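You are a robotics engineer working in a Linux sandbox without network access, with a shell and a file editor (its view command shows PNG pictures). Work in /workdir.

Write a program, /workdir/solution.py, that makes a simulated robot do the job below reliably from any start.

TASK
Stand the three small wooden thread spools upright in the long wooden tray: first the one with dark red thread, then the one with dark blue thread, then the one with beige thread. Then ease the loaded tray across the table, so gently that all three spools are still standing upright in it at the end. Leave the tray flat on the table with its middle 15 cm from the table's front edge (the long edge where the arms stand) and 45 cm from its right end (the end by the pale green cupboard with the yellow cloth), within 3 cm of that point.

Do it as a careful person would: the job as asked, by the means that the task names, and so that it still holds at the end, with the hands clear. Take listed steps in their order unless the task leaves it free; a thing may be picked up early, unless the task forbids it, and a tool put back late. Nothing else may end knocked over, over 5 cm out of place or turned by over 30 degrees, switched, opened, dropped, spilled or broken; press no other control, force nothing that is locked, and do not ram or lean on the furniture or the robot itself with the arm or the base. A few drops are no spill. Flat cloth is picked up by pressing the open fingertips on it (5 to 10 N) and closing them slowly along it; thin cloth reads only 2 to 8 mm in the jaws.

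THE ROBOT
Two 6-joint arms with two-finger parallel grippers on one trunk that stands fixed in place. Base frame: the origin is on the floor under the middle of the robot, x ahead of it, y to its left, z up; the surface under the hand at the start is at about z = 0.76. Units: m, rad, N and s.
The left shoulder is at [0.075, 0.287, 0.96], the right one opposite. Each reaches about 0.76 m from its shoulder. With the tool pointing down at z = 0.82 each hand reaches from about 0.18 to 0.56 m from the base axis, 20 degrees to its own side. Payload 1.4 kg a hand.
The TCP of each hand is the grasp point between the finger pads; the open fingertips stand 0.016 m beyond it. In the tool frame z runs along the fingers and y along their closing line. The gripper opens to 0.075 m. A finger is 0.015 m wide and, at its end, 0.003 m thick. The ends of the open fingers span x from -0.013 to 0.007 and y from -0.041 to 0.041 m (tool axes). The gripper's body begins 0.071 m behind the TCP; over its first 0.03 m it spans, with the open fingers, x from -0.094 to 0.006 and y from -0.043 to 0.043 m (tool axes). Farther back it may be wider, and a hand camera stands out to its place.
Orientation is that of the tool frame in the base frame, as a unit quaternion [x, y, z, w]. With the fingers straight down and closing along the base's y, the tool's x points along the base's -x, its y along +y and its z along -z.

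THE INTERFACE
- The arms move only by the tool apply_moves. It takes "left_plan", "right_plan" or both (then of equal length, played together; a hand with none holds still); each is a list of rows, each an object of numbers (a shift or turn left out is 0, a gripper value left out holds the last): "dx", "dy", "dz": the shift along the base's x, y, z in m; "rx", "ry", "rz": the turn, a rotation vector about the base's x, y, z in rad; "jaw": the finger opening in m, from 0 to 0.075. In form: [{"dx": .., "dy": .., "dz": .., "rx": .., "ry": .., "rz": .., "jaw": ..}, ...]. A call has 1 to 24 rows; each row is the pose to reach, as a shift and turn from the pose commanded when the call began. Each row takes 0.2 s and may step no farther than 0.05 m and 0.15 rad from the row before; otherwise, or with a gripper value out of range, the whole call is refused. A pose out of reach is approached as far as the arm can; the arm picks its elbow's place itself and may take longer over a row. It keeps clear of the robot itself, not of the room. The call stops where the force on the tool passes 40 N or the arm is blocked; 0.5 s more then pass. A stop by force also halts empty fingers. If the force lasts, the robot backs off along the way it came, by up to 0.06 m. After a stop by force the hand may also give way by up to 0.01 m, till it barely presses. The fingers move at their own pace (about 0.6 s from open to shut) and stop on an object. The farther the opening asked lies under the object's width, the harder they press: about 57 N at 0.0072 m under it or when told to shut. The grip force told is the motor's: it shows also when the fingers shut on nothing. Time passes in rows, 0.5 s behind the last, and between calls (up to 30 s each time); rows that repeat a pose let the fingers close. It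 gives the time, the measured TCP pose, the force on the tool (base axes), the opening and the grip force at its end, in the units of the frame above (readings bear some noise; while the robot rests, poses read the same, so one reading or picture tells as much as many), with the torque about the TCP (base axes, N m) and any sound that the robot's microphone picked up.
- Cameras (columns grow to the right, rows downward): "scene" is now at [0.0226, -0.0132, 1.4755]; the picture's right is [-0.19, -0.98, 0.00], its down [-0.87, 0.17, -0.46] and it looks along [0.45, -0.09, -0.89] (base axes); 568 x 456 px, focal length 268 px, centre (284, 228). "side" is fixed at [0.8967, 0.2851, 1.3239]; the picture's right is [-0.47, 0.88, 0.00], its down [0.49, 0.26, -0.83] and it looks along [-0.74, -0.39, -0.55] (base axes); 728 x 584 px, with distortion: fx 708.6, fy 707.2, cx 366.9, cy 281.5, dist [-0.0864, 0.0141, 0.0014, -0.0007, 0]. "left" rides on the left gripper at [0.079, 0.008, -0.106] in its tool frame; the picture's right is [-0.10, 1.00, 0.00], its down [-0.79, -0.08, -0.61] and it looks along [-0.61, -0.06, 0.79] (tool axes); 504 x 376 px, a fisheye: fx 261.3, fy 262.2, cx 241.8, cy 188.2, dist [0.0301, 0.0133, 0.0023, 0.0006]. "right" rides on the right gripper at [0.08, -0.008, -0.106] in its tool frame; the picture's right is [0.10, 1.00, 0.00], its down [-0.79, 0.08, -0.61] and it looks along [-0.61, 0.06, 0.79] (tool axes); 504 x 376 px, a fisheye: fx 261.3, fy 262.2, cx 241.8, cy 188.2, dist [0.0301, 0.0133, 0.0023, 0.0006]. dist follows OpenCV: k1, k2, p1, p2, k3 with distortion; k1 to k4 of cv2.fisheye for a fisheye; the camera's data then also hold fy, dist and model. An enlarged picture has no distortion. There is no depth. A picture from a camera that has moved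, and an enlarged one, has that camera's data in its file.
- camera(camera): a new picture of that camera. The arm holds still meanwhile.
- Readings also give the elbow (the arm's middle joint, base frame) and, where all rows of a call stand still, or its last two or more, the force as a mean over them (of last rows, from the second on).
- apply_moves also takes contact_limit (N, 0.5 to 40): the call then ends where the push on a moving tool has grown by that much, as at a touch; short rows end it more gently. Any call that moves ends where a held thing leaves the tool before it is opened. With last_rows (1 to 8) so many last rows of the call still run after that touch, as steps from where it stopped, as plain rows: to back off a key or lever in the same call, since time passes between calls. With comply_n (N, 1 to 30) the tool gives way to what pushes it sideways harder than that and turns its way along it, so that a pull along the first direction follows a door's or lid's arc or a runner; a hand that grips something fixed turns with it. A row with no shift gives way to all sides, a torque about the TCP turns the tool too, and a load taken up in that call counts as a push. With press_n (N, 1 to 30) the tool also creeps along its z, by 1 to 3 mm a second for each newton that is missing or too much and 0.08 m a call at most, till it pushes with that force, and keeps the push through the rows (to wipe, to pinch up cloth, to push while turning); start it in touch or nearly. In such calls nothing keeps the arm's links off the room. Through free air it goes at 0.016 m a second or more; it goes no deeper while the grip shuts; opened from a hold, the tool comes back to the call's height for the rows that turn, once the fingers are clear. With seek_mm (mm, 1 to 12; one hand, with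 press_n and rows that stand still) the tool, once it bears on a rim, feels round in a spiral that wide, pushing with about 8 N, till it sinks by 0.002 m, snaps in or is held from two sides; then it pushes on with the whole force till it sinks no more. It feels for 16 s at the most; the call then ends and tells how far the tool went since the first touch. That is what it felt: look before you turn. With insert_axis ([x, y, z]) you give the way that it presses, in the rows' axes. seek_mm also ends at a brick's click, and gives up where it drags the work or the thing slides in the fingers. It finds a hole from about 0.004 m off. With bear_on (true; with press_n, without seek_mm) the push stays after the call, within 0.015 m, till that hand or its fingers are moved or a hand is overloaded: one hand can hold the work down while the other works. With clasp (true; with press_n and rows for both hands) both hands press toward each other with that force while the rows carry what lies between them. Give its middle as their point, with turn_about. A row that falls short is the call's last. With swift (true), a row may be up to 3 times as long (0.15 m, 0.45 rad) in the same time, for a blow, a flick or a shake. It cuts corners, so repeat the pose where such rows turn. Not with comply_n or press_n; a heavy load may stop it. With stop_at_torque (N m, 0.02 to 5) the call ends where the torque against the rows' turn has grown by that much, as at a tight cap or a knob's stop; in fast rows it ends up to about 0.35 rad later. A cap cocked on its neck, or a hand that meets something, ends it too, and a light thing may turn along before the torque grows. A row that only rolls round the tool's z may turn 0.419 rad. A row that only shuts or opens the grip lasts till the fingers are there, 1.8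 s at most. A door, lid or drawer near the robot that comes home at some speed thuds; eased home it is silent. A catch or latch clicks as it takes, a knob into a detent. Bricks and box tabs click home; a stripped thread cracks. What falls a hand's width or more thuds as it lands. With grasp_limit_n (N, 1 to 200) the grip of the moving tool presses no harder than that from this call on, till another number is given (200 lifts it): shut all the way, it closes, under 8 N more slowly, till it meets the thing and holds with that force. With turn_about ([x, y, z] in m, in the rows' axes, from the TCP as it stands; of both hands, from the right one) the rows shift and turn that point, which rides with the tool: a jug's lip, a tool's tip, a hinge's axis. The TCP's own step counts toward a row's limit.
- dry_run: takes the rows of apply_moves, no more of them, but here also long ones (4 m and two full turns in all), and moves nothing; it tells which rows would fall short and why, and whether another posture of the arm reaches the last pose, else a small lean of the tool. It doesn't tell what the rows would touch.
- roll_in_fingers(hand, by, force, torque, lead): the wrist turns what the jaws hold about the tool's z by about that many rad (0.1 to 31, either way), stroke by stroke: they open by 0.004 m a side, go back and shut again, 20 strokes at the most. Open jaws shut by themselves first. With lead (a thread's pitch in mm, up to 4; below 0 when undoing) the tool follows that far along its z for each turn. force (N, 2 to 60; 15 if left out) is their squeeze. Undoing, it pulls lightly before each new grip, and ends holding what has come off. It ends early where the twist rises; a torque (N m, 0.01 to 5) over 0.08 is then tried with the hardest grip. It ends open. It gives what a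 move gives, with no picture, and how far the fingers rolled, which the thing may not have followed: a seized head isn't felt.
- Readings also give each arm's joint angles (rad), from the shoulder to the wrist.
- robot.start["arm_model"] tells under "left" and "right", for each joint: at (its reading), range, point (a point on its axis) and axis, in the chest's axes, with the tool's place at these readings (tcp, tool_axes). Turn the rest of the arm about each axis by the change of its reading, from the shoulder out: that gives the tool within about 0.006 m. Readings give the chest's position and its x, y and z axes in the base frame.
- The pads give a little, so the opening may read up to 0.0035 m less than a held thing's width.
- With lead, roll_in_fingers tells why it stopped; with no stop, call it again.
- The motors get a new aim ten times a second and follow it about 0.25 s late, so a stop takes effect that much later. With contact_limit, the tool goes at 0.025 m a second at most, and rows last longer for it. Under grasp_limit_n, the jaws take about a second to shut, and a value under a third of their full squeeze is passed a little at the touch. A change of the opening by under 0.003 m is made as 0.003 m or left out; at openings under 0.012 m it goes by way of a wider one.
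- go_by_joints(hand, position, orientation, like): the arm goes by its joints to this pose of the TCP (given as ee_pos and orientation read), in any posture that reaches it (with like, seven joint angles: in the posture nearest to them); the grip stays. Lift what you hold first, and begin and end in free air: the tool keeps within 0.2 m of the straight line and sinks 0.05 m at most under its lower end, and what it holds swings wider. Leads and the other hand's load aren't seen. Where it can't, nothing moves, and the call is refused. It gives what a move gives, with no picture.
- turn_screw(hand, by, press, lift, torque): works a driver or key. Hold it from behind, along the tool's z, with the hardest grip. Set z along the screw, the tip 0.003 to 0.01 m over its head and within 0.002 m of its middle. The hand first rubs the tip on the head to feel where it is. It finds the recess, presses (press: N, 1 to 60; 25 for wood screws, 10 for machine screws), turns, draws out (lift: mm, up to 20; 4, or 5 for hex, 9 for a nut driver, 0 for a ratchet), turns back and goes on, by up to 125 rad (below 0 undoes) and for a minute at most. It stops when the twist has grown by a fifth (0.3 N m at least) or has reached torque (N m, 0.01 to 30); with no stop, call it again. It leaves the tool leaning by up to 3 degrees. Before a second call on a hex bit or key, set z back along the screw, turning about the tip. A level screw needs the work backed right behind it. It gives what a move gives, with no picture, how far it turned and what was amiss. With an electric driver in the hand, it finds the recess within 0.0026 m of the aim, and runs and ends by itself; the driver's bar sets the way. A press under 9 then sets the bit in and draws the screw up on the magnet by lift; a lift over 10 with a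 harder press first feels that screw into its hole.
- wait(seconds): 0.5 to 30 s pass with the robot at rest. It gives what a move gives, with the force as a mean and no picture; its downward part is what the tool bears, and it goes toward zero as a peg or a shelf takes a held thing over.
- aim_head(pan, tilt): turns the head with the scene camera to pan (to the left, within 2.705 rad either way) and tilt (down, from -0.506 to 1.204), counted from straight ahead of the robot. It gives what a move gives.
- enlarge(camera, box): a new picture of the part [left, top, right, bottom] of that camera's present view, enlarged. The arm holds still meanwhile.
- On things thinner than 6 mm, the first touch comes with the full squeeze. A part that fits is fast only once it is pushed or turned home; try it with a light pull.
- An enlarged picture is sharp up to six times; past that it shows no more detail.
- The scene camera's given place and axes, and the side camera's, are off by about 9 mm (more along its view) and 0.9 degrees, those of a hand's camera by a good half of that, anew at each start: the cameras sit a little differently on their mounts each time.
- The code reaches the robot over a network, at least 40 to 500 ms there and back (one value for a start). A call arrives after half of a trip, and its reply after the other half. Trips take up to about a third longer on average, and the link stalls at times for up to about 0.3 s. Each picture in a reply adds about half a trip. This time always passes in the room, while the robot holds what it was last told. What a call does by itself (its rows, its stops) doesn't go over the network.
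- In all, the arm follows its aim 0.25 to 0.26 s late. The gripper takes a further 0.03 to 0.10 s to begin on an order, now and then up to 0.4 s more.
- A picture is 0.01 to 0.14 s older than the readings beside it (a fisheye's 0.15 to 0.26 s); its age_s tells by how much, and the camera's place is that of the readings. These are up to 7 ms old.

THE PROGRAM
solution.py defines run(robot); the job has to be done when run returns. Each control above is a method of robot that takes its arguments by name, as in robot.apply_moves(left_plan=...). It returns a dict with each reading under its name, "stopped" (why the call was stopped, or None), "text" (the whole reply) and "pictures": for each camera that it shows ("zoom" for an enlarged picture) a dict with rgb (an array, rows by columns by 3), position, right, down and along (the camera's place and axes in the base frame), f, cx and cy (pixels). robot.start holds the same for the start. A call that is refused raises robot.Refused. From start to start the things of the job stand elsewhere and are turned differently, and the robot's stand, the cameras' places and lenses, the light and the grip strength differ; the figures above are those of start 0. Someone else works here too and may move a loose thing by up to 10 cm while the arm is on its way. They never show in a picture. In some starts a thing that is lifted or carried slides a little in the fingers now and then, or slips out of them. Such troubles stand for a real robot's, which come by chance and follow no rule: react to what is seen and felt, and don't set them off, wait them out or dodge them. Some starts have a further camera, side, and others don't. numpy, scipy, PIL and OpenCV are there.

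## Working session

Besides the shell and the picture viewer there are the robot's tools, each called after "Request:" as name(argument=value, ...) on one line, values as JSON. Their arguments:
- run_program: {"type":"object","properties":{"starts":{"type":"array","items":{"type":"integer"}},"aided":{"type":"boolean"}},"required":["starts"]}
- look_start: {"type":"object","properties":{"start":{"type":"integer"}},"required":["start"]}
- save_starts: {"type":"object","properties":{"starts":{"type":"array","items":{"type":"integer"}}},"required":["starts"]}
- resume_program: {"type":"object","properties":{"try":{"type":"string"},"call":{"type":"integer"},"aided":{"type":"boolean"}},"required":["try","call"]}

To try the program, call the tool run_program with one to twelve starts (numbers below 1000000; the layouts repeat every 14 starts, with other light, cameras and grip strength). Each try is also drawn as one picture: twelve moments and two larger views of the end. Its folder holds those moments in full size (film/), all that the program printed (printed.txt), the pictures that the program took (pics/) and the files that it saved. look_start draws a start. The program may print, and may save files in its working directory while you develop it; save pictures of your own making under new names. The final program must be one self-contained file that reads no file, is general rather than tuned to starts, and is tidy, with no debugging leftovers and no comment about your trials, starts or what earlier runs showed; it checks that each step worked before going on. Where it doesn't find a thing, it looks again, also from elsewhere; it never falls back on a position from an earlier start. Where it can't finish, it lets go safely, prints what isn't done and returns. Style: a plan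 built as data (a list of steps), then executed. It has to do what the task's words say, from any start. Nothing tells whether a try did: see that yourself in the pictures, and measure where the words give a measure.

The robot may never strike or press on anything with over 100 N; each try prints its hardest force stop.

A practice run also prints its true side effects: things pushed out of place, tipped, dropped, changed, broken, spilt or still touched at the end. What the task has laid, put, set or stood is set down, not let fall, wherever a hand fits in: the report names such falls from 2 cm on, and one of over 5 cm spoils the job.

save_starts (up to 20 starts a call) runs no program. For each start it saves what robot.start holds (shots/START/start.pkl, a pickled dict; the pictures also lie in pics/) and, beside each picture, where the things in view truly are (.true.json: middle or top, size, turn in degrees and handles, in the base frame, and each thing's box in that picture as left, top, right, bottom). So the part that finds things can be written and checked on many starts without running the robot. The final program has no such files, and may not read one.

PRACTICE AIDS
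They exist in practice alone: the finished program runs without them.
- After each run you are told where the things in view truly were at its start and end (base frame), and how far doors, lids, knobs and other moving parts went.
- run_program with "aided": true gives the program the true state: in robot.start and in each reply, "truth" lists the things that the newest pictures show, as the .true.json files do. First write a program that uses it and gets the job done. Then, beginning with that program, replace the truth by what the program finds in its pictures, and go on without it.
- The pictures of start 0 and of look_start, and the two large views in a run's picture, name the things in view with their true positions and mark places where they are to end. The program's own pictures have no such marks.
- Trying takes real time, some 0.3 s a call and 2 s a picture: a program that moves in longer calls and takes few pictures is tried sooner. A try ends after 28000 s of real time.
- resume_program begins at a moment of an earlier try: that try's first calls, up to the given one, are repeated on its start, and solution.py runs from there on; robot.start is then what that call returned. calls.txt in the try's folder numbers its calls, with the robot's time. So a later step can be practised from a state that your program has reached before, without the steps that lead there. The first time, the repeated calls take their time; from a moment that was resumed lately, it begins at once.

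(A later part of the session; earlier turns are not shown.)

```bash
cd /workdir; cat dev/build.sh; wc -l dev/main.py; sed -n 1,330p dev/main.py
```

```text
cat /workdir/dev/main.py "$@" /workdir/dev/logwrap.py > /workdir/solution.py
980 dev/main.py
"""Stands three thread spools in the wooden tray, then slides the loaded tray to its place.

The head camera surveys the table; the hand cameras guide the last centimetres of each move.
"""
import contextlib
import itertools
from collections import Counter, namedtuple

import cv2
import numpy as np
from scipy.spatial.transform import Rotation

Stand = namedtuple("Stand", "thread slot")  # slot: metres left of the tray's middle
Slide = namedtuple("Slide", "from_front from_right")
PLAN = [Stand("dark red", 0.075), Stand("dark blue", 0.0), Stand("beige", -0.075), Slide(0.15, 0.45)]
THREADS = [step.thread for step in PLAN if isinstance(step, Stand)]
ATTEMPTS = 6

TABLE_Z = 0.76
SPOOL_RADIUS, THREAD_RADIUS, SPOOL_HEIGHT, FLANGE = 0.0152, 0.0136, 0.040, 0.0032
TRAY_LENGTH, TRAY_WIDTH, TRAY_HEIGHT, TRAY_WALL, TRAY_FLOOR = 0.27, 0.11, 0.014, 0.005, 0.004

WIDE_JAW, PICK_JAW, RELEASE_JAW, RIM_JAW = 0.075, 0.062, 0.056, 0.036
SPOOL_GRIP_N, TRAY_GRIP_N = 20, 35
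GRIP_BELOW_TOP, CARRY_HEIGHT, HOVER, CLEAR_Z, TRAVEL_Z = 0.014, 0.031, 0.085, 0.83, 0.9
MAX_ROWS = 24
BEST_LEAN, LEANS = np.radians(22), np.radians([10, 22, 30, 38, 45])
FALLEN_LEANS = np.radians([-30, -22, 0, 15, 30])  # a fallen spool that is taken leaning back can be stood up at once
SAFE_TILT = np.radians(27)  # a spool that is let go with less tilt settles on its end
# Head pan and tilt, with the middle (y) and half width of the stretch of table that is enlarged.
HEAD_LOOKS = [(0.0, 1.05, 0.04, 0.34), (0.0, 1.05, 0.25, 0.25), (0.0, 1.05, -0.2, 0.25),
              (0.35, 1.0, 0.2, 0.34), (-0.35, 1.0, -0.15, 0.34)]

# Expected errors of a first guess: position (m) and turn (rad).
HEAD_SPOOL_SLACK, HAND_SPOOL_SLACK = (0.01, 0.01, 0.003, 0.01, 0.01, 0.2), (0.01, 0.01, 0.01, 0.07, 0.07, 0.2)
HEAD_TRAY_SLACK, HAND_TRAY_SLACK = (0.02, 0.02, 0.012, 0.01, 0.01, 0.1), (0.02, 0.02, 0.008, 0.05, 0.05, 0.1)
HELD_SLACK = (0.005, 0.005, 0.005, 0.07, 0.07, 0.01)
HAND_CAMERA, CAMERA_CORNER = (0.08, 0.0, -0.106), (0.1, 0.0, -0.115)
BASE_FRONT, BASE_TOP, BASE_RADIUS = 0.185, 0.877, 0.09  # room that the camera's corner leaves to the robot's body

TONES = np.array([[1, -1, 0], [-0.8, 1.8, -1], [1 / 3, 1 / 3, 1 / 3]])
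UP = np.array([0.0, 0.0, 1.0])
LEVEL = np.array([1.0, 1.0, 0.0])

Scene = namedtuple("Scene", "table tray spools")  # spools: poses by thread
Option = namedtuple("Option", "cost tool choice", defaults=(np.inf, None, None))


class Setback(Exception):
    """A step didn't go as planned; it is tried again after a new look."""


# ---------------------------------------------------------------- geometry

class Pose(namedtuple("Pose", "position turn")):
    def place(self, points):
        return self.position + self.turn.apply(points)

    def local(self, points):
        return self.turn.inv().apply(points - self.position)

    def carrying(self, held):
        """Where a thing is that has the pose held in this frame."""
        return Pose(self.place(held.position), self.turn * held.turn)

    def holding(self, thing):
        """A thing's pose in this frame."""
        return Pose(self.local(thing.position), self.turn.inv() * thing.turn)

    def shifted(self, shift):
        return Pose(self.position + shift, self.turn)

    def distance(self, other):
        return length(other.position - self.position)

    def angle(self, other):
        return (other.turn * self.turn.inv()).magnitude()

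    def toward(self, other, share):
        spin = (other.turn * self.turn.inv()).as_rotvec()
        return Pose(self.position + share * (other.position - self.position),
                    Rotation.from_rotvec(share * spin) * self.turn)


def length(v):
    return np.linalg.norm(v, axis=-1)


def heading(angle):
    return np.array([np.cos(angle), np.sin(angle), 0.0])


def bearing(v):
    return np.arctan2(v[1], v[0])


def shares(*counts):
    """Even steps up to 1, more of them than any of these counts."""
    count = int(max(counts)) + 1
    return np.arange(1, count + 1) / count


def level_pose(position, angle=0.0):
    return Pose(np.array(position, float), Rotation.from_rotvec(angle * UP))


def tool_turn(yaw, lean):
    """Fingers down with their tips leaning toward yaw, closing along a level line."""
    return Rotation.from_euler("ZY", [yaw, np.pi - lean])


def level_grid(centre, half_x, half_y, cell):
    x, y = np.meshgrid(np.arange(-half_x, half_x, cell), np.arange(-half_y, half_y, cell), indexing="ij")
    return np.dstack([x, y, 0 * x]) + centre


def finger_points(jaw):
    """Points on the two fingers in the tool frame, indexed by finger, point and axis."""
    points = []
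    for z, flare, thickness in ((0.016, -0.004, 0.003), (0.0, -0.018, 0.005), (-0.02, -0.036, 0.010),
                                (-0.04, -0.056, 0.018), (-0.052, -0.094, 0.025)):
        for x in np.linspace(flare, 0.007, 2 + int((0.007 - flare) / 0.015)):
            points += [(x, jaw / 2, z), (x, jaw / 2 + thickness, z)]
    return np.array([points, np.array(points) * [1, -1, 1]])


def hand_points(jaw):
    """Points on the fingers and on the hand's camera, in the tool frame."""
    camera = list(itertools.product((0.07, 0.1), (-0.02, 0.0, 0.02), (-0.095, -0.115)))
    return np.vstack([*finger_points(jaw), camera])


def spool_points(spool):
    """Points on both rims of a spool, whose frame lies in its upper end face with the body below."""
    return spool.place([SPOOL_RADIUS * heading(a) - z * UP for a in np.arange(0, 6.28, 0.52) for z in (0, SPOOL_HEIGHT)])


def spool_middle(spool):
    return spool.place(-SPOOL_HEIGHT / 2 * UP)


def spool_foot(spool):
    return spool.place(-SPOOL_HEIGHT * UP)


def upright(spool):
    return spool.turn.apply(UP)[2] > 0.7


def lying_pose(middle, angle):
    """A spool on its side, the end face that holds its frame toward angle."""
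    return Pose(middle + SPOOL_HEIGHT / 2 * heading(angle), Rotation.from_euler("ZY", [angle, np.pi / 2]))


def lying_angle(spool):
    return bearing(spool.turn.apply(UP))


def beyond_rim(tray, points):
    """Level distance outside the tray's outer wall, below 0 inside."""
    return (np.abs(tray.local(points)[..., :2]) - [TRAY_LENGTH / 2, TRAY_WIDTH / 2]).max(-1)


def clearance(points, spools, tray=None):
    """Least gap to the spools and the tray's rim for points that come down from above."""
    gaps = [1.0]
    for spool in spools.values():
        offset, radius = points - spool_middle(spool), SPOOL_RADIUS if upright(spool) else SPOOL_HEIGHT / 2
        gaps.append(np.maximum(length(offset * LEVEL) - radius, offset[:, 2] - SPOOL_HEIGHT / 2).min())
    if tray:
        beside = np.abs(beyond_rim(tray, points) + TRAY_WALL / 2) - TRAY_WALL / 2
        gaps.append(np.maximum(beside, tray.local(points)[:, 2] - TRAY_HEIGHT + 0.006).min())
    return min(gaps)


# ---------------------------------------------------------------- vision

class View:
    """A picture with its camera; colours are read as redness, yellowness and brightness."""

    def __init__(self, picture, shift=0.0, white=None):
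        self.origin = np.array(picture["position"], float) + shift
        self.axes = np.array([picture["right"], picture["down"], picture["along"]], float)
        self.focal = np.array([picture["f"], picture.get("fy", picture["f"])])
        self.centre = np.array([picture["cx"], picture["cy"]])
        self.fisheye = picture["dist"] if picture.get("model") == "fisheye" else None
        self.size = np.array(picture["rgb"].shape[1::-1])
        self.colour = cv2.GaussianBlur(picture["rgb"].astype("f4"), (0, 0), 0.7) + 4
        self.white = self.table_white() if white is None else white
        self.colour /= self.white

    def project(self, points):
        c = (points - self.origin) @ self.axes.T
        if self.fisheye is None:
            return c[..., :2] / np.maximum(c[..., 2:], 1e-3) * self.focal + self.centre
        radius = length(c[..., :2]) + 1e-12
        angle = np.arctan2(radius, c[..., 2])
        scale = angle * np.polyval([*self.fisheye[::-1], 1], angle ** 2) / radius
        return c[..., :2] * scale[..., None] * self.focal + self.centre

    def at_pixels(self, uv):
        """Colours at a 2-D array of pixels, NaN outside the picture."""
        uv = uv.astype("f4")
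        return cv2.remap(self.colour, uv[..., 0], uv[..., 1], cv2.INTER_LINEAR, borderValue=[np.nan] * 3)

    def at(self, points):
        """Tones at points in the room, all near 0 for the table's pale paint."""
        uv = self.project(points)
        return np.log(self.at_pixels(uv) if uv.ndim == 3 else self.at_pixels(uv[None])[0]) @ TONES.T

    def table_white(self):
        colours = self.at_pixels(self.project(level_grid([0.46, 0.0, TABLE_Z], 0.12, 0.36, 0.004)))
        colours = colours[np.isfinite(colours[..., 1])]
        if len(colours) < 200:
            colours = self.colour.reshape(-1, 3)
        return np.median(colours[colours[:, 1] >= np.percentile(colours[:, 1], 70)], axis=0)

    def hide(self, points):
        """Blanks the part of the picture that these points span."""
        hull = cv2.convexHull(self.project(points).astype("i4"))
        mask = cv2.fillConvexPoly(np.zeros(self.colour.shape[:2], "u1"), hull, 1)
        self.colour[cv2.dilate(mask, np.ones((9, 9), "u1")) > 0] = np.nan


def fit_outline(view, outline, start, reaches, slack, band=(1.2,)):
    """Moves a rigid outline onto the picture's edges; gives the share of it that was found, and its pose.

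    outline(eye) gives points, tangents and outward directions in the thing's own frame, and the tone
    step to expect going inward (None for any). reaches are the search distances, pass by pass; slack
    holds the expected errors of the start's position (3) and turn (3); band is in pixels.
    """
    pose, share, taps = start, 0.0, np.linspace(-1, 1, 41)
    prior = np.diag(np.array(slack, float) ** -2)
    for reach in reaches:
        points, tangents, outward, step = outline(pose.local(view.origin))
        points, index = pose.place(points), np.arange(len(points))
        uv = view.project(points)
        jacobian = np.stack([view.project(points + 1e-4 * e) - uv for e in np.eye(3)], -1) / 1e-4
        normal = np.einsum("nij,nj->ni", jacobian, pose.turn.apply(tangents))[:, ::-1] * [1, -1]
        facing = np.einsum("ni,nij,nj->n", normal, jacobian, pose.turn.apply(outward))
        normal *= (np.sign(facing) / (length(normal) + 1e-9))[:, None]
        gradient = np.einsum("ni,nij->nj", normal, jacobian)
        span = np.maximum(reach * length(gradient), 2.0)
        line = uv[:, None] + (span[:, None] * taps)[..., None] * normal[:, None]
        inner, outer = (np.mean([view.at_pixels(line + side * depth * normal[:, None]) for depth in band], axis=0)
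                        for side in (-1, 1))
        change = 2 * (inner - outer) @ TONES.T / (inner + outer)[:, 14:27].mean((1, 2), keepdims=True)
        strength = length(change * [1.5, 2.0, 0.7]) if step is None else change @ step
        seen = np.isfinite(strength).any(1)
        strength = np.nan_to_num(strength)
        best = (strength * np.exp(-0.7 * taps ** 2)).argmax(1)
        for _ in range(4):
            near = np.clip(best[:, None] + [0, -1, 1], 0, len(taps) - 1)
            best = near[index, np.take_along_axis(strength, near, 1).argmax(1)]
        gap = span * taps[best]
        trust = np.clip(strength[index, best] / 0.1 - 0.5, 0, 1) * seen * (np.abs(taps[best]) < 1)
        rows = np.c_[gradient, np.cross(points - pose.position, gradient)]
        drift = np.r_[pose.position - start.position, (pose.turn * start.turn.inv()).as_rotvec()]
        delta = np.zeros(6)
        for scale in (0.6, 0.4, 0.25, 0.15, 0.15):
            weighted = rows.T * 0.3 * trust / (1 + ((gap - rows @ delta) / np.maximum(scale * span, 0.7)) ** 2) ** 2
            delta = np.linalg.solve(weighted @ rows + prior, weighted @ gap - prior @ drift)
        pose = Pose(pose.position + delta[:3], Rotation.from_rotvec(delta[3:]) * pose.turn)
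        share = (trust * (np.abs(gap - rows @ delta) < 1.5)).sum() / max(seen.sum(), 0.5 * len(seen))
    return share, pose


def spool_outline(eye):
    """Edges of a spool that show from this point."""
    if eye[2] < -SPOOL_HEIGHT / 2:
        points, *rest = spool_outline(eye * [1, 1, -1] - SPOOL_HEIGHT * UP)
        return points * [1, 1, -1] - SPOOL_HEIGHT * UP, *rest
    facing, parts = bearing(eye), []
    end = (0, 85, 275, 44) if eye[2] > 0 else (0, -80, 80, 24)
    for z, start, stop, count in (end, (FLANGE, -80, 80, 24), (SPOOL_HEIGHT - 0.0013, -80, 80, 24)):
        out = np.array([heading(facing + a) for a in np.radians(np.linspace(start, stop, count))])
        parts.append((SPOOL_RADIUS * out - z * UP, np.cross(UP, out), out))
    distance = max(length(eye * LEVEL), THREAD_RADIUS)
    half = np.arccos(THREAD_RADIUS / distance)
    depths = np.linspace(min(FLANGE + 0.008 * abs(eye[2]) / distance, 0.024), 0.028, 10)[:, None]
    for out in (heading(facing - half), heading(facing + half)):
        parts.append((THREAD_RADIUS * out - depths * UP, UP + 0 * depths, out + 0 * depths))
    return *map(np.concatenate, zip(*parts)), None


def tray_outline(eye):
    """Silhouette of the tray, whose frame lies under its middle with x along its length."""
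    parts, half = [], np.array([TRAY_LENGTH / 2, TRAY_WIDTH / 2, 0])
    for side in range(4):
        out = heading(side * np.pi / 2)
        along = np.cross(UP, out)
        spots = (abs(along @ half) - 0.008) * np.linspace(-1, 1, 36 if side % 2 else 24)[:, None]
        z = 0.001 if eye @ out > abs(out @ half) else TRAY_HEIGHT - 0.001
        parts.append((out * half + spots * along + z * UP, along + 0 * spots, out + 0 * spots))
    return (*map(np.concatenate, zip(*parts)), np.array([1.5, 0.0, -0.2]))


def finger_outline(_eye):
    """Silhouette of the wide open fingertips as the hand's camera sees them, in the tool frame."""
    corners = np.array([(-0.036, 0.0383, -0.02), (-0.004, 0.0372, 0.0146), (0.006, 0.0372, 0.0146),
                        (0.006, 0.0402, 0.0146), (0.007, 0.0431, -0.008), (0.007, 0.0487, -0.025)])
    outward = np.array([(0, -1, 0), (0, -1, 0), (0, 0, 1), (0, 1, 0), (0, 1, 0)])
    parts = []
    for mirror in ([1, 1, 1], [1, -1, 1]):
        for a, b, out, count in zip(corners * mirror, corners[1:] * mirror, outward * mirror, (10, 4, 3, 10, 5)):
            share = (np.arange(count)[:, None] + 0.5) / count
            parts.append((a + share * (b - a), b - a + 0 * share, out + 0 * share))
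    return (*map(np.concatenate, zip(*parts)), np.array([0.0, 0.0, -1.0]))


def first(items):
    return items[0]


def round_patches(grid, likeness, count):
    """Points of a level grid where a patch as wide as a spool stands out in this likeness, the best first."""
    cell = length(grid[1, 0] - grid[0, 0])
    n = int(0.023 / cell)
    radius = cell * np.hypot(*np.mgrid[-n:n + 1, -n:n + 1])
    disc, ring = radius < SPOOL_RADIUS - 0.001, (radius > SPOOL_RADIUS + 0.002) & (radius < 0.023)
    score, points = cv2.filter2D(likeness.astype("f4"), -1, disc / disc.sum() - ring / ring.sum()), []
    while len(points) < count and score.max() > 0.2:
        points.append(grid.reshape(-1, 3)[score.argmax()])
        score[length(grid - points[-1]) < 0.016] = 0
    return points


def thread_matches(tones):
    """For each thread, whether these tones could be its own."""
    redness, yellowness, brightness = np.moveaxis(tones, -1, 0)
```

```bash
cd /workdir; sed -n 330,680p dev/main.py
```

```text
    redness, yellowness, brightness = np.moveaxis(tones, -1, 0)
    return {"dark red": (redness > 0.13) & (yellowness < -0.08),
            "dark blue": (redness < 0.13) & (yellowness < 0.045) & (brightness < -0.8),
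            "beige": (redness < 0.19) & (yellowness > 0.045)}


def standing_guesses(view, grid, count):
    """Poses on a grid at the height of the spools' tops that look like a pale wooden end."""
    wood = np.clip(np.nan_to_num(view.at(grid)[..., 1]) / 0.14, 0, 1)
    return [level_pose(top) for top in round_patches(grid, wood, count)]


def lying_guesses(view, grid, threads, angles):
    """Poses on a grid at the height of a fallen spool's axis that have the colour of these threads."""
    matches = thread_matches(view.at(grid))
    return [lying_pose(middle, angle) for thread in threads for middle in round_patches(grid, matches[thread], 5)
            for angle in angles]


def thread_colour(view, spool):
    """Name of the thread on a spool at this pose; None where the colours are not a spool's."""
    eye = spool.local(view.origin)
    near_side = [heading(bearing(eye) + a) for a in np.linspace(-0.6, 0.6, 5)]
    if upright(spool) and eye[2] > 0.25 * length(eye):
        face = view.at(spool.place([r * heading(a) for r in (0.005, 0.011) for a in np.arange(0, 6.28, 0.5)]))
        (redness, yellowness, _), spread = np.median(face, axis=0), face.std(0)
        # Only a hand close by shades the end face unevenly.
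        wooden = (-0.04 < redness < 0.2 and 0.04 < yellowness < 0.3 and spread[1] < 0.05
                  and (spread[2] < 0.14 or view.fisheye is not None))
    else:
        wooden = all(view.at(spool.place([SPOOL_RADIUS * out - z * UP for out in near_side]))[:, 1].max() > 0.03
                     for z in (FLANGE / 2, SPOOL_HEIGHT - FLANGE / 2))
    shown = min(FLANGE + 0.003 + 0.0025 * max(eye[2], 0) / (length(eye * LEVEL) + 1e-6), 0.028)
    tones = view.at(spool.place([THREAD_RADIUS * out - z * UP for out in near_side for z in np.linspace(shown, 0.032, 5)]))
    tones = tones[np.isfinite(tones[:, 0])]
    if not wooden or len(tones) < 10:
        return None
    return next((thread for thread, match in thread_matches(np.median(tones, axis=0)).items() if match), None)


def near_to(expected):
    """A ranking of fits by their share and their nearness to the expected pose."""
    return lambda fit: fit[0] - 4 * fit[1].distance(expected)


def find_spools(view, guesses, slack, ranking=first):
    """The best fitting spool of each thread colour, starting from these poses."""
    starts = [guess.shifted(nearer * heading(bearing(view.origin - guess.position)))
              for guess in guesses for nearer in (0, 0.005, -0.005)]
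    fits = [fit_outline(view, spool_outline, start, (0.003, 0.003, 0.002, 0.001), slack) for start in starts]
    spools = {thread_colour(view, pose): pose for share, pose in sorted(fits, key=ranking) if share > 0.68}
    spools.pop(None, None)
    return spools


def spools_round(view, expected):
    """The spools that a hand's camera shows round the expected pose of one."""
    grid, guesses = level_grid(expected.position, 0.11, 0.11, 0.0015), [expected]
    if not upright(expected):
        guesses += lying_guesses(view, grid, THREADS, [lying_angle(expected)])
        grid = grid + (SPOOL_HEIGHT - SPOOL_RADIUS) * UP
    return find_spools(view, guesses + standing_guesses(view, grid, 8), HAND_SPOOL_SLACK, near_to(expected))


def find_tray(view, expected, half_x, half_y, slack):
    """Pose of the tray round the expected one, with its x pointing left; None if it isn't seen."""
    cell, guesses = 0.004, []
    grid = level_grid(expected.position * LEVEL + (TABLE_Z + TRAY_HEIGHT / 2) * UP, half_x, half_y, cell)
    brown = np.nan_to_num(np.clip(view.at(grid)[..., 0] / 0.2, 0, 1) - 0.45)
    for angle in np.radians(np.arange(0, 180, 3)):
        beyond = beyond_rim(level_pose(0 * UP, angle), level_grid(0 * UP, 0.164, 0.164, cell).reshape(-1, 3))
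        inside, ring = (beyond < 0) * (0.15 + np.exp(-abs(beyond) / 0.008)), (beyond > 0) * np.exp(-abs(beyond) / 0.01)
        kernel = (inside / inside.sum() - ring / ring.sum()).reshape(int(np.sqrt(beyond.size)), -1)
        score = cv2.filter2D(brown, -1, kernel, borderType=cv2.BORDER_CONSTANT)
        guesses.append((score.max(), grid.reshape(-1, 3)[score.argmax()] - TRAY_HEIGHT / 2 * UP, angle))
    _, middle, angle = max(guesses, key=first)
    sight = (view.origin - middle) / length(view.origin - middle)
    starts = [level_pose(middle + along * heading(angle) + nearer * sight, angle)
              for along in (0, -0.03, 0.03) for nearer in (0, 0.014)]
    reaches = (0.02, 0.012, 0.008, 0.005, 0.003, 0.002)
    share, tray = max((fit_outline(view, tray_outline, start, reaches[skip:], slack, (1.2, 2.5, 4))
                       for start in [expected, *starts] for skip in (0, 2)), key=first)
    return tray if share > 0.65 else None


def find_table(view):
    """Frame at the table's front right corner, x along its depth; None if its edges aren't seen."""
    def best_line(origin, angles, offsets, stretch, measure):
        lines = []
        for angle in angles:
            points = origin + offsets[:, None, None] * heading(angle) + stretch[:, None] * heading(angle + np.pi / 2)
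            score = measure(view.at(points))
            lines.append((score.max(), origin + offsets[score.argmax()] * heading(angle), angle))
        return max(lines, key=first)

    def step(values, cells):
        """Mean of the next cells less the mean of those before, along the first axis."""
        kernel = np.r_[-np.ones(cells), 0, np.ones(cells)][:, None] / cells
        return np.nan_to_num(cv2.filter2D(np.nan_to_num(values), -1, kernel) + 0 * values)

    def floor_to_paint(tones):
        pale = np.clip(1.2 - 3 * tones[..., 0] - 1.7 * tones[..., 1] + tones[..., 2] / 2, 0, 1)
        pale[tones[..., 2] < -1.5] = np.nan
        return (step(pale, 3) + step(pale, 25)).mean(1)

    def side_to_top(tones):
        return np.median(step(np.exp(tones @ [-3, 0, 1.5]), 5), axis=1)

    def any_edge(tones):
        return np.percentile(length(step(tones * [3, 4, 1], 3)), 25, axis=1)

    front, fine = np.arange(-0.35, 0.3, 0.008), np.radians(np.arange(-3, 3.1, 0.25))
    contrast, point, angle = best_line(TABLE_Z * UP, np.radians(np.arange(-20, 21)), np.arange(0.12, 0.6, 0.002),
                                       front, floor_to_paint)
    _, point, angle = best_line(point, angle + fine, np.arange(-0.03, 0.02, 0.001), front, side_to_top)
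    sharpness, end, _ = best_line(point, angle - np.pi / 2 + fine, np.arange(0.25, 0.9, 0.002),
                                  np.arange(0.02, 0.36, 0.004), any_edge)
    corner = point + length(end - point) * heading(angle - np.pi / 2)
    return level_pose(corner, angle) if contrast > 0.6 and sharpness > 0.2 else None


# ---------------------------------------------------------------- arms

class Arm:
    """One arm with its latest readings, its reach, its moves and its camera."""

    def __init__(self, robot, side):
        self.robot, self.side = robot, side
        model, chest = robot.start["arm_model"][side], np.array(robot.start["chest position"])
        free = np.ptp(model["range"], axis=1) > 0
        self.joints, self.limits, self.axes = (np.array(model[key])[free] for key in ("at", "range", "axis"))
        self.axes /= length(self.axes)[:, None]
        self.pivots = np.array(model["point"])[free] + chest
        self.tool = Pose(model["tcp"] + chest, Rotation.from_matrix(np.transpose(model["tool_axes"])))
        outward = 1 if side == "left" else -1
        self.rest = Pose(np.array([0.17, 0.52 * outward, 0.98]), tool_turn(0.9 * outward, 0.2))
        self.mount_share, self.mount_shift = 0.6, np.zeros(3)
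        self.offset = np.zeros(3)  # where this hand sees things, counted from where the head sees them
        self.tries = Counter()  # how often each way of doing a step was tried; the next go prefers another
        self.read(robot.start)
        if side in robot.start["pictures"]:
            self.calibrate(robot.start["pictures"][side])

    def read(self, reply):
        self.pose = Pose(np.array(reply[f"{self.side}_ee_pos"]), Rotation.from_quat(reply[f"{self.side}_orientation"]))
        self.width = reply[f"{self.side}_grip_width"]

    @property
    def holds_spool(self):
        return 0.022 < self.width < 0.036

    def strain(self, poses):
        """For each pose 0 where it is easy to reach, more where the arm is stretched, infinite out of reach."""
        goal, goal_turn = np.array([p.position for p in poses]), Rotation.concatenate([p.turn for p in poses])
        joints = np.tile(self.joints, (len(poses), 1))
        for _ in range(25):
            turn, offset, axes, pivots = Rotation.identity(len(poses)), 0, [], []
            for angle, axis, pivot in zip((joints - self.joints).T, self.axes, self.pivots):
                axes.append(turn.apply(axis))
                pivots.append(turn.apply(pivot) + offset)
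                turn = turn * Rotation.from_rotvec(np.outer(angle, axis))
                offset = pivots[-1] - turn.apply(pivot)
            position, axes = turn.apply(self.tool.position) + offset, np.stack(axes, 1)
            error = np.c_[goal - position, 0.2 * (goal_turn * (turn * self.tool.turn).inv()).as_rotvec()]
            jacobian = np.concatenate([np.cross(axes, position[:, None] - np.stack(pivots, 1)), 0.2 * axes], 2)
            change = np.linalg.solve(jacobian @ jacobian.transpose(0, 2, 1) + 1e-4 * np.eye(6),
                                     jacobian @ error[..., None])[..., 0]
            change /= np.maximum(1, np.abs(change).max(1, keepdims=True) / 0.3)
            joints = np.clip(joints + change, self.limits[:, 0] + 0.08, self.limits[:, 1] - 0.08)
        elbow, camera = joints[:, 2], goal + goal_turn.apply(CAMERA_CORNER)
        over_base = (camera[:, 2] > BASE_TOP) & (length((camera - self.pivots[0]) * LEVEL) > BASE_RADIUS)
        reached = (length(error) < 0.001) & (elbow > 0.55) & (over_base | (camera[:, 0] > BASE_FRONT))
        return np.where(reached, 2 * np.maximum(1.1 - elbow, 0), np.inf)

    def facing(self, point):
        return bearing(point - self.pivots[0])

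    def send(self, rows, **options):
        try:
            reply = self.robot.apply_moves(**{f"{self.side}_plan": rows}, **options)
        except self.robot.Refused as refusal:
            raise Setback(f"a move was refused ({refusal})") from None
        self.read(reply)
        if reply["stopped"]:
            raise Setback(f"the {self.side} arm was stopped ({reply['stopped']})")

    def follow(self, poses):
        """One call through these poses, counted from where the tool has got to."""
        rows = [np.r_[pose.position - self.pose.position, (pose.turn * self.pose.turn.inv()).as_rotvec()]
                for pose in poses[:MAX_ROWS]]
        self.send([dict(zip(("dx", "dy", "dz", "rx", "ry", "rz"), row.tolist())) for row in rows])

    def head_for(self, aim, pace):
        """One straight call, in rows at most pace long."""
        self.follow([self.pose.toward(aim, share) for share in shares(self.pose.distance(aim) / pace,
                                                                      self.pose.angle(aim) / 0.1)])

    def move(self, goal, stride, pace, within=0.003):
        """Goes straight to goal. The joints are soft, so each stride aims anew."""
        start = self.pose
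        for share in shares(start.distance(goal) / stride, start.angle(goal) / 0.5):
            self.head_for(start.toward(goal, share), pace)
        for _ in range(3):
            if self.pose.distance(goal) > within:
                self.head_for(goal, pace)
        if self.pose.distance(goal) > 0.015:
            raise Setback(f"the {self.side} hand doesn't get where it should")

    def travel(self, goal):
        """Swings the hand through free air round the shoulder, which keeps it off the arm's own base."""
        axis = self.pivots[0] * LEVEL

        def swung(pose, angle):
            return level_pose(axis, angle).carrying(pose.shifted(-axis))

        for _ in range(3):
            start, swing = self.pose, self.facing(goal.position) - self.facing(self.pose.position)
            end = swung(goal, -swing)
            arc = abs(swing) * max(length((pose.position - axis) * LEVEL) for pose in (start, goal))
            self.follow([swung(start.toward(end, share), share * swing) for share in
                         shares(np.hypot(arc, start.distance(end)) / 0.04, (abs(swing) + start.angle(end)) / 0.12)])
            if self.pose.distance(goal) < 0.025 and self.pose.angle(goal) < 0.1:
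                return
        raise Setback(f"the {self.side} hand doesn't get where it should")

    def open(self, jaw):
        self.send([{"jaw": jaw}])

    def grip(self, force):
        self.send([{"jaw": 0.0}], grasp_limit_n=force)

    def rise(self, height):
        self.move(self.pose.shifted(height * UP), 0.012, 0.006, 0.004)

    def touch_down(self, goal):
        """Lowers the tool to goal, then on in small steps until it is held up."""
        self.move(goal.shifted(0.005 * UP), 0.015, 0.005)
        lag = 0.0
        while lag < 0.006:
            before = self.pose.position[2]
            if before < goal.position[2] - 0.015:
                raise Setback("nothing to set the spool on")
            self.head_for(self.pose.shifted(-0.004 * UP), 0.0025)
            sunk = before - self.pose.position[2]
            lag = lag + 0.004 - sunk if sunk < 0.0025 else 0.0

    def park(self):
        """Takes the hand up and aside, out of the head camera's view."""
        if self.pose.distance(self.rest) < 0.05:
            return
        if self.pose.position[2] < CLEAR_Z - 0.005:
            self.rise(CLEAR_Z - self.pose.position[2])
        if self.pose.position[2] < TRAVEL_Z - 0.02:
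            self.head_for(Pose(self.pose.position * LEVEL + TRAVEL_Z * UP, self.pose.turn), 0.025)
        self.travel(self.rest)
        if self.width < WIDE_JAW - 0.003:
            self.open(WIDE_JAW)

    def calibrate(self, picture):
        """Learns how the camera sits on its mount from where the open fingers show in it."""
        if self.width > WIDE_JAW - 0.002:
            share, seen = fit_outline(View(picture), finger_outline, self.pose, (0.014, 0.007, 0.003, 0.002),
                                      [0.006] * 3 + [0.001] * 3)
            if share > self.mount_share:
                self.mount_share, self.mount_shift = share, -self.pose.local(seen.position)

    def look(self):
        picture = self.robot.camera(camera=self.side)["pictures"][self.side]
        self.calibrate(picture)
        return View(picture, self.pose.turn.apply(self.mount_shift))

    def see_held(self, view, held):
        """The held spool's pose in the tool frame, as it may have slid."""
        expected = self.pose.carrying(held)
        fits = [fit_outline(view, spool_outline, expected.shifted(-sag * UP), (0.004, 0.003, 0.002, 0.001), HELD_SLACK)
                for sag in (0, 0.005, 0.01, 0.015)]
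        share, spool = max(fits, key=near_to(expected))
        return self.pose.holding(spool) if share > 0.7 else held

    def see_tray(self, view, expected, held=None):
        for finger in finger_points(self.width):
            view.hide(self.pose.place(finger))
        view.hide(self.pose.place([(x, y, z) for x, z in ((-0.094, -0.052), (0.007, -0.052), (0.007, -0.08))
                                   for y in (-0.06, 0.06)]))
        if held:
            view.hide(spool_points(self.pose.carrying(held)))
        return find_tray(view, expected, 0.18, 0.26, HAND_TRAY_SLACK)


# ---------------------------------------------------------------- choosing poses

def crowding(gap):
    """Cost of passing something by this gap."""
    return np.inf if gap < 0.002 else (max(0.025 - gap, 0) / 0.008) ** 2


def cheapest(arm, options, way):
    """The option that costs least once the arm's strain at these shifts from its tool pose is added."""
    options = [option for option in options if np.isfinite(option.cost)]
    if not options:
        return Option()
    strain = arm.strain([option.tool.shifted(shift) for option in options for shift in way])
    return min((option._replace(cost=option.cost + extra)
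                for option, extra in zip(options, strain.reshape(-1, len(way)).max(1))), key=first)


def grip_pose(spool, turn):
    return Pose(spool.place(-GRIP_BELOW_TOP * UP) + (0 if upright(spool) else 0.009) * UP, turn)


def best_grip(arm, spool, lean, others, tray):
    """The best way of taking a spool with this lean."""
    facing, options = arm.facing(spool.position), []
    if upright(spool):
        ways = [(facing + swing, 1.5 * abs(swing)) for swing in np.radians(np.arange(-75, 76, 15))]
    else:
        ways = [(lying_angle(spool), 0), (lying_angle(spool) + np.pi, 1)]
    for yaw, cost in ways:
        tool = grip_pose(spool, tool_turn(yaw, lean))
        sight = np.linspace(spool_middle(spool), tool.place(HAND_CAMERA), 12)
        gap = clearance(tool.place(hand_points(PICK_JAW)), others, tray)
        options.append(Option(cost + crowding(gap) + (clearance(sight, others) < 0.012), tool))
    return cheapest(arm, options, [0 * UP, HOVER * UP])


def best_slot(arm, held, slot, others, tray):
    """The best way of standing the held spool in the tray; its choice is the nearest slot that will do."""
    axis, options = held.turn.apply(UP), []
    plumb = np.arctan2(-axis[0], -axis[2])
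    leans = [lean for lean in np.unique(np.clip(plumb + np.radians([0, 8]), LEANS[0], LEANS[-1]))
             if abs(lean - plumb) < SAFE_TILT]
    for along, swing, lean in itertools.product(np.linspace(-0.09, 0.09, 13), np.radians([0, -20, 20, -40, 40]), leans):
        spot = tray.place([along, 0, TRAY_FLOOR])
        turn = tool_turn(arm.facing(spot) + swing, lean)
        tool = Pose(spot - turn.apply(spool_foot(held)), turn)
        gap = clearance(np.vstack([tool.place(hand_points(RELEASE_JAW)), spool_points(tool.carrying(held))]), others, tray)
        cost = abs(along - slot) * 80 + abs(swing) * 1.5 + abs(lean - plumb) * 15 + crowding(gap)
        options.append(Option(cost, tool, along))
    return cheapest(arm, options, [0 * UP, 0.06 * UP])


def best_rest(arm, held, spool, others, scene):
    """The best way of laying a fallen spool on free table and across the arm, where it can be taken leaning back."""
    options, middle = [], spool_middle(spool)
    for x, y, swing in itertools.product((0.06, 0.1, 0.14), np.linspace(-0.2, 0.2, 11), np.radians([-80, 80])):
        spot = scene.table.place([x, scene.table.local(middle)[1] + y, SPOOL_RADIUS])
        laid = lying_pose(spot, arm.facing(spot) + swing)
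        tool = laid.carrying(held.holding(level_pose(0 * UP)))
        again = grip_pose(laid, tool_turn(lying_angle(laid), FALLEN_LEANS[0]))
        gap = clearance(np.vstack([pose.place(hand_points(PICK_JAW)) for pose in (tool, again)]), others)
        if beyond_rim(scene.tray, spot) > 0.05:
```

```bash
cd /workdir; sed -n 680,1000p dev/main.py
```

```text
        if beyond_rim(scene.tray, spot) > 0.05:
            options.append(Option(10 * length(spot - middle) + crowding(gap), tool))
    return cheapest(arm, options, [0 * UP, 0.06 * UP])


def route(start, goal, held, others):
    """Waypoints for a carry: low and round the other spools where there is room, else over them."""
    load = np.vstack([hand_points(2 * SPOOL_RADIUS), spool_points(held)])
    across = heading(bearing(goal.position - start.position) + np.pi / 2)

    def gap(*poses):
        return min(clearance(a.toward(b, share).place(load) - 0.012 * UP, others)
                   for a, b in zip(poses, poses[1:]) for share in np.linspace(0, 1, 15))

    needed = min(0.016, 0.8 * gap(start, start), 0.8 * gap(goal, goal))
    if gap(start, goal) >= needed:
        return [goal]
    for aside, share in itertools.product((0.025, -0.025, 0.05, -0.05, 0.08, -0.08), (0.5, 0.25, 0.75, 0.0, 1.0)):
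        via = start.toward(goal, share).shifted(aside * across)
        if gap(start, via, goal) >= needed:
            return [via, goal]
    return [start.shifted(0.028 * UP), goal.shifted(0.028 * UP), goal]


def rim_pose(tray, end, across, lean):
    """Tool pose for pinching an end wall of the tray, the fingertips just above its floor."""
    turn = tray.turn * tool_turn(-np.pi / 2, lean)
    drop = turn.apply(hand_points(RIM_JAW))[:, 2].min()
    return Pose(tray.place([end * (TRAY_LENGTH - TRAY_WALL) / 2, across, TRAY_FLOOR + 0.001]) - drop * UP, turn)


def best_rim_grip(arm, scene, shift):
    """The best way of holding the tray to slide it by shift; its choice is the arguments of rim_pose."""
    options = []
    for grip in itertools.product((-1, 1), (0.015, 0.035), LEANS):
        tool = rim_pose(scene.tray, *grip)
        gap = clearance(tool.place(hand_points(RIM_JAW)), scene.spools)
        pushing = scene.tray.local(tool.position + shift)[0] * grip[0] < TRAY_LENGTH / 2 - 0.02
        cost = crowding(gap) + 2 * pushing + 40 * grip[1] + 3 * abs(grip[2] - BEST_LEAN) + 1.5 * arm.tries[grip]
        options.append(Option(cost, tool, grip))
    return cheapest(arm, options, [0 * UP, HOVER * UP, shift, shift + 0.06 * UP])


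# ---------------------------------------------------------------- the job

def in_tray(spool, tray):
    return beyond_rim(tray, spool_middle(spool)) < 0


def same_place(seen, expected, leeway):
    """Whether a thing is within leeway of where it was expected, seen from above, and lies the same way up."""
    return (length((seen.position - expected.position) * LEVEL) < leeway
            and seen.turn.apply(UP) @ expected.turn.apply(UP) > 0.9)


def moved_along(spools, tray, moved):
    """The spools' poses once those in the tray have gone with it."""
    return {thread: moved.carrying(tray.holding(spool)) if in_tray(spool, tray) else spool
            for thread, spool in spools.items()}


def without(spools, thread):
    return {other: spool for other, spool in spools.items() if other != thread}


def tray_offset(step, scene):
    """The shift that would bring the tray's middle to its place."""
    return (scene.table.place([step.from_front, step.from_right, 0]) - scene.tray.position) * LEVEL


def holds(step, scene):
    if not scene.tray:
        return False
    if isinstance(step, Slide):
        return scene.table is not None and length(tray_offset(step, scene)) < 0.015
    spool = scene.spools.get(step.thread)
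    return spool is not None and upright(spool) and in_tray(spool, scene.tray)


class Job:
    def __init__(self, robot):
        self.robot, self.gaze = robot, None
        self.feet = {}  # where each spool's lower end was last
        self.arms = [Arm(robot, "left"), Arm(robot, "right")]

    def head_look(self, pan, tilt, middle, half):
        """The head camera's whole view, an enlarged one of a stretch of the table, and the tray if it shows there."""
        if self.gaze != (pan, tilt):
            self.gaze = pan, tilt
            self.robot.aim_head(pan=pan, tilt=tilt)
        whole = View(self.robot.camera(camera="scene")["pictures"]["scene"])
        corners = whole.project(np.array([(x, middle + y, TABLE_Z) for x in (0.24, 0.7) for y in (-half, half)]))
        box = np.clip([corners.min(0), corners.max(0)], 0, whole.size - 1).astype(int).ravel().tolist()
        close = View(self.robot.enlarge(camera="scene", box=box)["pictures"]["zoom"], white=whole.white)
        tray = find_tray(close, level_pose([0.48, middle, TABLE_Z], np.pi / 2), 0.24, half + 0.05, HEAD_TRAY_SLACK)
        if tray:
            # The tray's known size tells how far off the camera's given height is.
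            error = (tray.position[2] - TABLE_Z) * UP
            whole.origin, close.origin, tray = whole.origin - error, close.origin - error, tray.shifted(-error)
        return whole, close, tray

    def survey(self):
        """Looks over the table with the hands out of the way, and again elsewhere while something is missing."""
        for arm, _ in itertools.product(self.arms, range(2)):
            with contextlib.suppress(Setback):
                arm.park()
        table, tray, spools, stretches = None, None, {}, []
        for pan, tilt, middle, half in HEAD_LOOKS:
            whole, close, seen = self.head_look(pan, tilt, middle, half)
            table, tray = table or find_table(whole), tray or seen
            if table:
                grid = level_grid([0.17, middle - table.position[1], 0], 0.19, half + 0.08, 0.0015)
                grid = table.place(grid.reshape(-1, 3)).reshape(grid.shape)
                stretches.append((close, grid))
                spools = find_spools(close, standing_guesses(close, grid + SPOOL_HEIGHT * UP, 16), HEAD_SPOOL_SLACK) | spools
            if table and tray and len(spools) == len(THREADS):
                break
        for close, grid in stretches:
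            if missing := [thread for thread in THREADS if thread not in spools]:
                guesses = lying_guesses(close, grid + SPOOL_RADIUS * UP, missing, np.radians(np.arange(0, 180, 20)))
                spools = find_spools(close, guesses, HEAD_SPOOL_SLACK) | spools
        for thread, spool in spools.items():
            if not upright(spool):
                # Its ends look alike, but a spool topples over its foot, so its top is the end that went farther.
                middle, angle = spool_middle(spool), lying_angle(spool)
                backward = heading(angle) @ (middle - self.feet.get(thread, middle)) < 0
                spools[thread] = lying_pose(middle, angle + np.pi * backward)
            self.feet[thread] = spool_foot(spools[thread])
        return Scene(table, tray, spools)

    def stand(self, step, scene):
        if step.thread not in scene.spools or not scene.tray:
            raise Setback("the spool or the tray is not to be seen")
        spool, others, tray = scene.spools[step.thread], without(scene.spools, step.thread), scene.tray
        arm, turn, rest = self.choose_way(step, spool, others, scene)
        seen, neighbours = self.home_in(arm, turn, step.thread, spool)
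        arm.offset = (seen.position - spool.position) * LEVEL
        others = {thread: other.shifted(arm.offset) for thread, other in others.items()} | neighbours
        held = self.take(arm, turn, step.thread, seen, others)
        origin = arm.pose
        try:
            arm.rise(CARRY_HEIGHT)
            if rest:
                self.put(arm, rest.shifted(arm.offset), held, others)
            else:
                self.deliver(arm, held, step, others, tray.shifted(arm.offset))
        except Setback:
            if arm.holds_spool:
                self.put(arm, origin, held, others)
            raise
        finally:
            self.feet[step.thread] = arm.pose.place(spool_foot(held)) - arm.offset
            if arm.holds_spool:
                arm.open(RELEASE_JAW)

    def choose_way(self, step, spool, others, scene):
        """The arm and its tool's turn for taking the spool, and the tool's pose for laying it down first, if need be."""
        ways = []
        for arm, lean in itertools.product(self.arms, LEANS if upright(spool) else FALLEN_LEANS):
            cost, tool, _ = best_grip(arm, spool, lean, others, scene.tray)
            if np.isfinite(cost):
                cost, held = cost + 4 * abs(lean - BEST_LEAN) + 1.5 * arm.tries[step, lean], tool.holding(spool)
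                ways.append((cost + best_slot(arm, held, step.slot, others, scene.tray).cost, arm, lean, tool, None))
                if not upright(spool):
                    rest = best_rest(arm, held, spool, others, scene)
                    ways.append((cost + rest.cost + 15, arm, lean, tool, rest.tool))
        if not any(np.isfinite(way[0]) for way in ways):
            raise Setback("no hand can take the spool to the tray")
        _, arm, lean, tool, rest = min(ways, key=first)
        arm.tries[step, lean] += 1
        return arm, tool.turn, rest

    @staticmethod
    def home_in(arm, turn, thread, spool):
        """Brings the open hand just over the spool; gives its pose and its neighbours as the hand sees them."""
        arm.travel(grip_pose(spool, turn).shifted(HOVER * UP))
        for leeway in (0.035, 0.014, 0.008, 0.008, 0.008):
            seen = spools_round(arm.look(), spool)
            if not (thread in seen and same_place(seen[thread], spool, leeway)):
                raise Setback("the spool is not where it was")
            spool = seen.pop(thread)
            over = grip_pose(spool, turn).shifted(0.042 * UP)
            if length(over.position - arm.pose.position) < 0.006:
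                return spool, seen
            arm.move(over, 0.04, 0.015)
        raise Setback("the hand doesn't come to rest over the spool")

    @staticmethod
    def take(arm, turn, thread, spool, others):
        """Lowers the hand round the spool and grips it; gives its pose in the tool frame."""
        if clearance(grip_pose(spool, turn).place(hand_points(PICK_JAW)), others) < 0:
            raise Setback("another spool is in the fingers' way")
        arm.open(PICK_JAW)
        arm.move(grip_pose(spool, turn), 0.025, 0.008)
        seen = spools_round(arm.look(), spool).get(thread)
        if not (seen and same_place(seen, spool, 0.012)):
            raise Setback("the spool is not between the fingers")
        if length(grip_pose(seen, turn).position - arm.pose.position) > 0.004:
            arm.move(grip_pose(seen, turn), 0.025, 0.004)
        arm.grip(SPOOL_GRIP_N)
        if not arm.holds_spool:
            arm.open(PICK_JAW)
            raise Setback("the fingers missed the spool")
        held = arm.pose.holding(seen)
        return Pose(held.position * [1, 0, 1], held.turn)

    @staticmethod
    def carry(arm, goal, held, others):
        for waypoint in route(arm.pose, goal, held, others):
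            arm.move(waypoint, 0.035, 0.012, 0.005)
            if not arm.holds_spool:
                raise Setback("the spool slipped out")

    def put(self, arm, tool, held, others):
        self.carry(arm, tool.shifted(CARRY_HEIGHT * UP), held, others)
        arm.touch_down(tool)

    def deliver(self, arm, held, step, others, tray):
        """Carries the lifted spool over the tray as the hand sees it there, and sets it down."""
        held, slot = arm.see_held(arm.look(), held), step.slot
        for looked in range(5):
            cost, tool, slot = best_slot(arm, held, slot, others, tray)
            if not np.isfinite(cost):
                raise Setback("no free place in the tray is in reach")
            if looked and length((tool.position - arm.pose.position) * LEVEL) < 0.012:
                return arm.touch_down(tool)
            self.carry(arm, tool.shifted((CARRY_HEIGHT - TRAY_FLOOR) * UP), held, others)
            view = arm.look()
            held = arm.see_held(view, held)
            neighbours = without(spools_round(view, tool.carrying(held)), step.thread)
            seen = arm.see_tray(view, tray, held)
            if not (seen and same_place(seen, tray, 0.025)):
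                seen = self.head_look(*HEAD_LOOKS[0])[2]
                if not seen:
                    raise Setback("the tray is not to be seen")
                seen = seen.shifted(arm.offset)
            others, tray = moved_along(others, tray, seen) | neighbours, seen
        raise Setback("the hand doesn't come to rest over the tray")

    def slide(self, step, scene):
        if not (scene.table and scene.tray):
            raise Setback("the tray or the table's edges are not to be seen")
        for share in (1.0, 0.7, 0.4):
            shift = share * tray_offset(step, scene)
            (cost, tool, grip), arm = min(((best_rim_grip(arm, scene, shift), arm) for arm in self.arms),
                                          key=lambda pair: pair[0].cost)
            if np.isfinite(cost):
                break
        else:
            raise Setback("no hand can take the tray by its rim")
        arm.tries[grip] += 1

        tray = scene.tray
        arm.travel(tool.shifted(HOVER * UP))
        for leeway in (0.04, 0.015, 0.01, 0.01):
            view = arm.look()
            spools = spools_round(view, level_pose(tool.position * LEVEL + (tray.position + SPOOL_HEIGHT) * UP))
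            tray = arm.see_tray(view, tray)
            if not tray or length((rim_pose(tray, *grip).position - tool.position) * LEVEL) > leeway:
                raise Setback("the tray is not where it was")
            tool = rim_pose(tray, *grip)
            if clearance(tool.place(hand_points(RIM_JAW)), spools) < 0:
                raise Setback("a spool is in the fingers' way")
            if length(tool.position + 0.045 * UP - arm.pose.position) < 0.008:
                break
            arm.move(tool.shifted(0.045 * UP), 0.04, 0.015)
        arm.open(RIM_JAW)
        arm.move(tool, 0.025, 0.006, 0.005)
        try:
            arm.grip(TRAY_GRIP_N)
            if not 0.002 < arm.width < 0.009:
                raise Setback("the fingers missed the tray's rim")
            for _ in range(4):
                arm.move(arm.pose.shifted(shift), 0.04, 0.005)
                tray = self.head_look(*HEAD_LOOKS[0])[2]
                shift = tray_offset(step, scene._replace(tray=tray)) if tray else 0 * UP
                if not 0.006 < length(shift) < 0.05:
                    break
        finally:
            if arm.width > 0.002:
                arm.open(RIM_JAW)

    def carry_out(self, plan):
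        """Works on the first step that doesn't hold and looks anew after each go; gives the steps left undone."""
        actions, goes = {Stand: self.stand, Slide: self.slide}, dict.fromkeys(plan, 0)
        while True:
            scene = self.survey()
            undone = [step for step in plan if not holds(step, scene)]
            if not undone or goes[undone[0]] == ATTEMPTS:
                return undone
            step = undone[0]
            goes[step] += 1
            try:
                actions[type(step)](step, scene)
            except Setback as setback:
                print(f"{step}: {setback}; looking again")


def run(robot):
    undone = Job(robot).carry_out(PLAN)
    print(f"Not done: {undone}" if undone else "Done: the spools stand in the tray, and the tray is in its place.")
```

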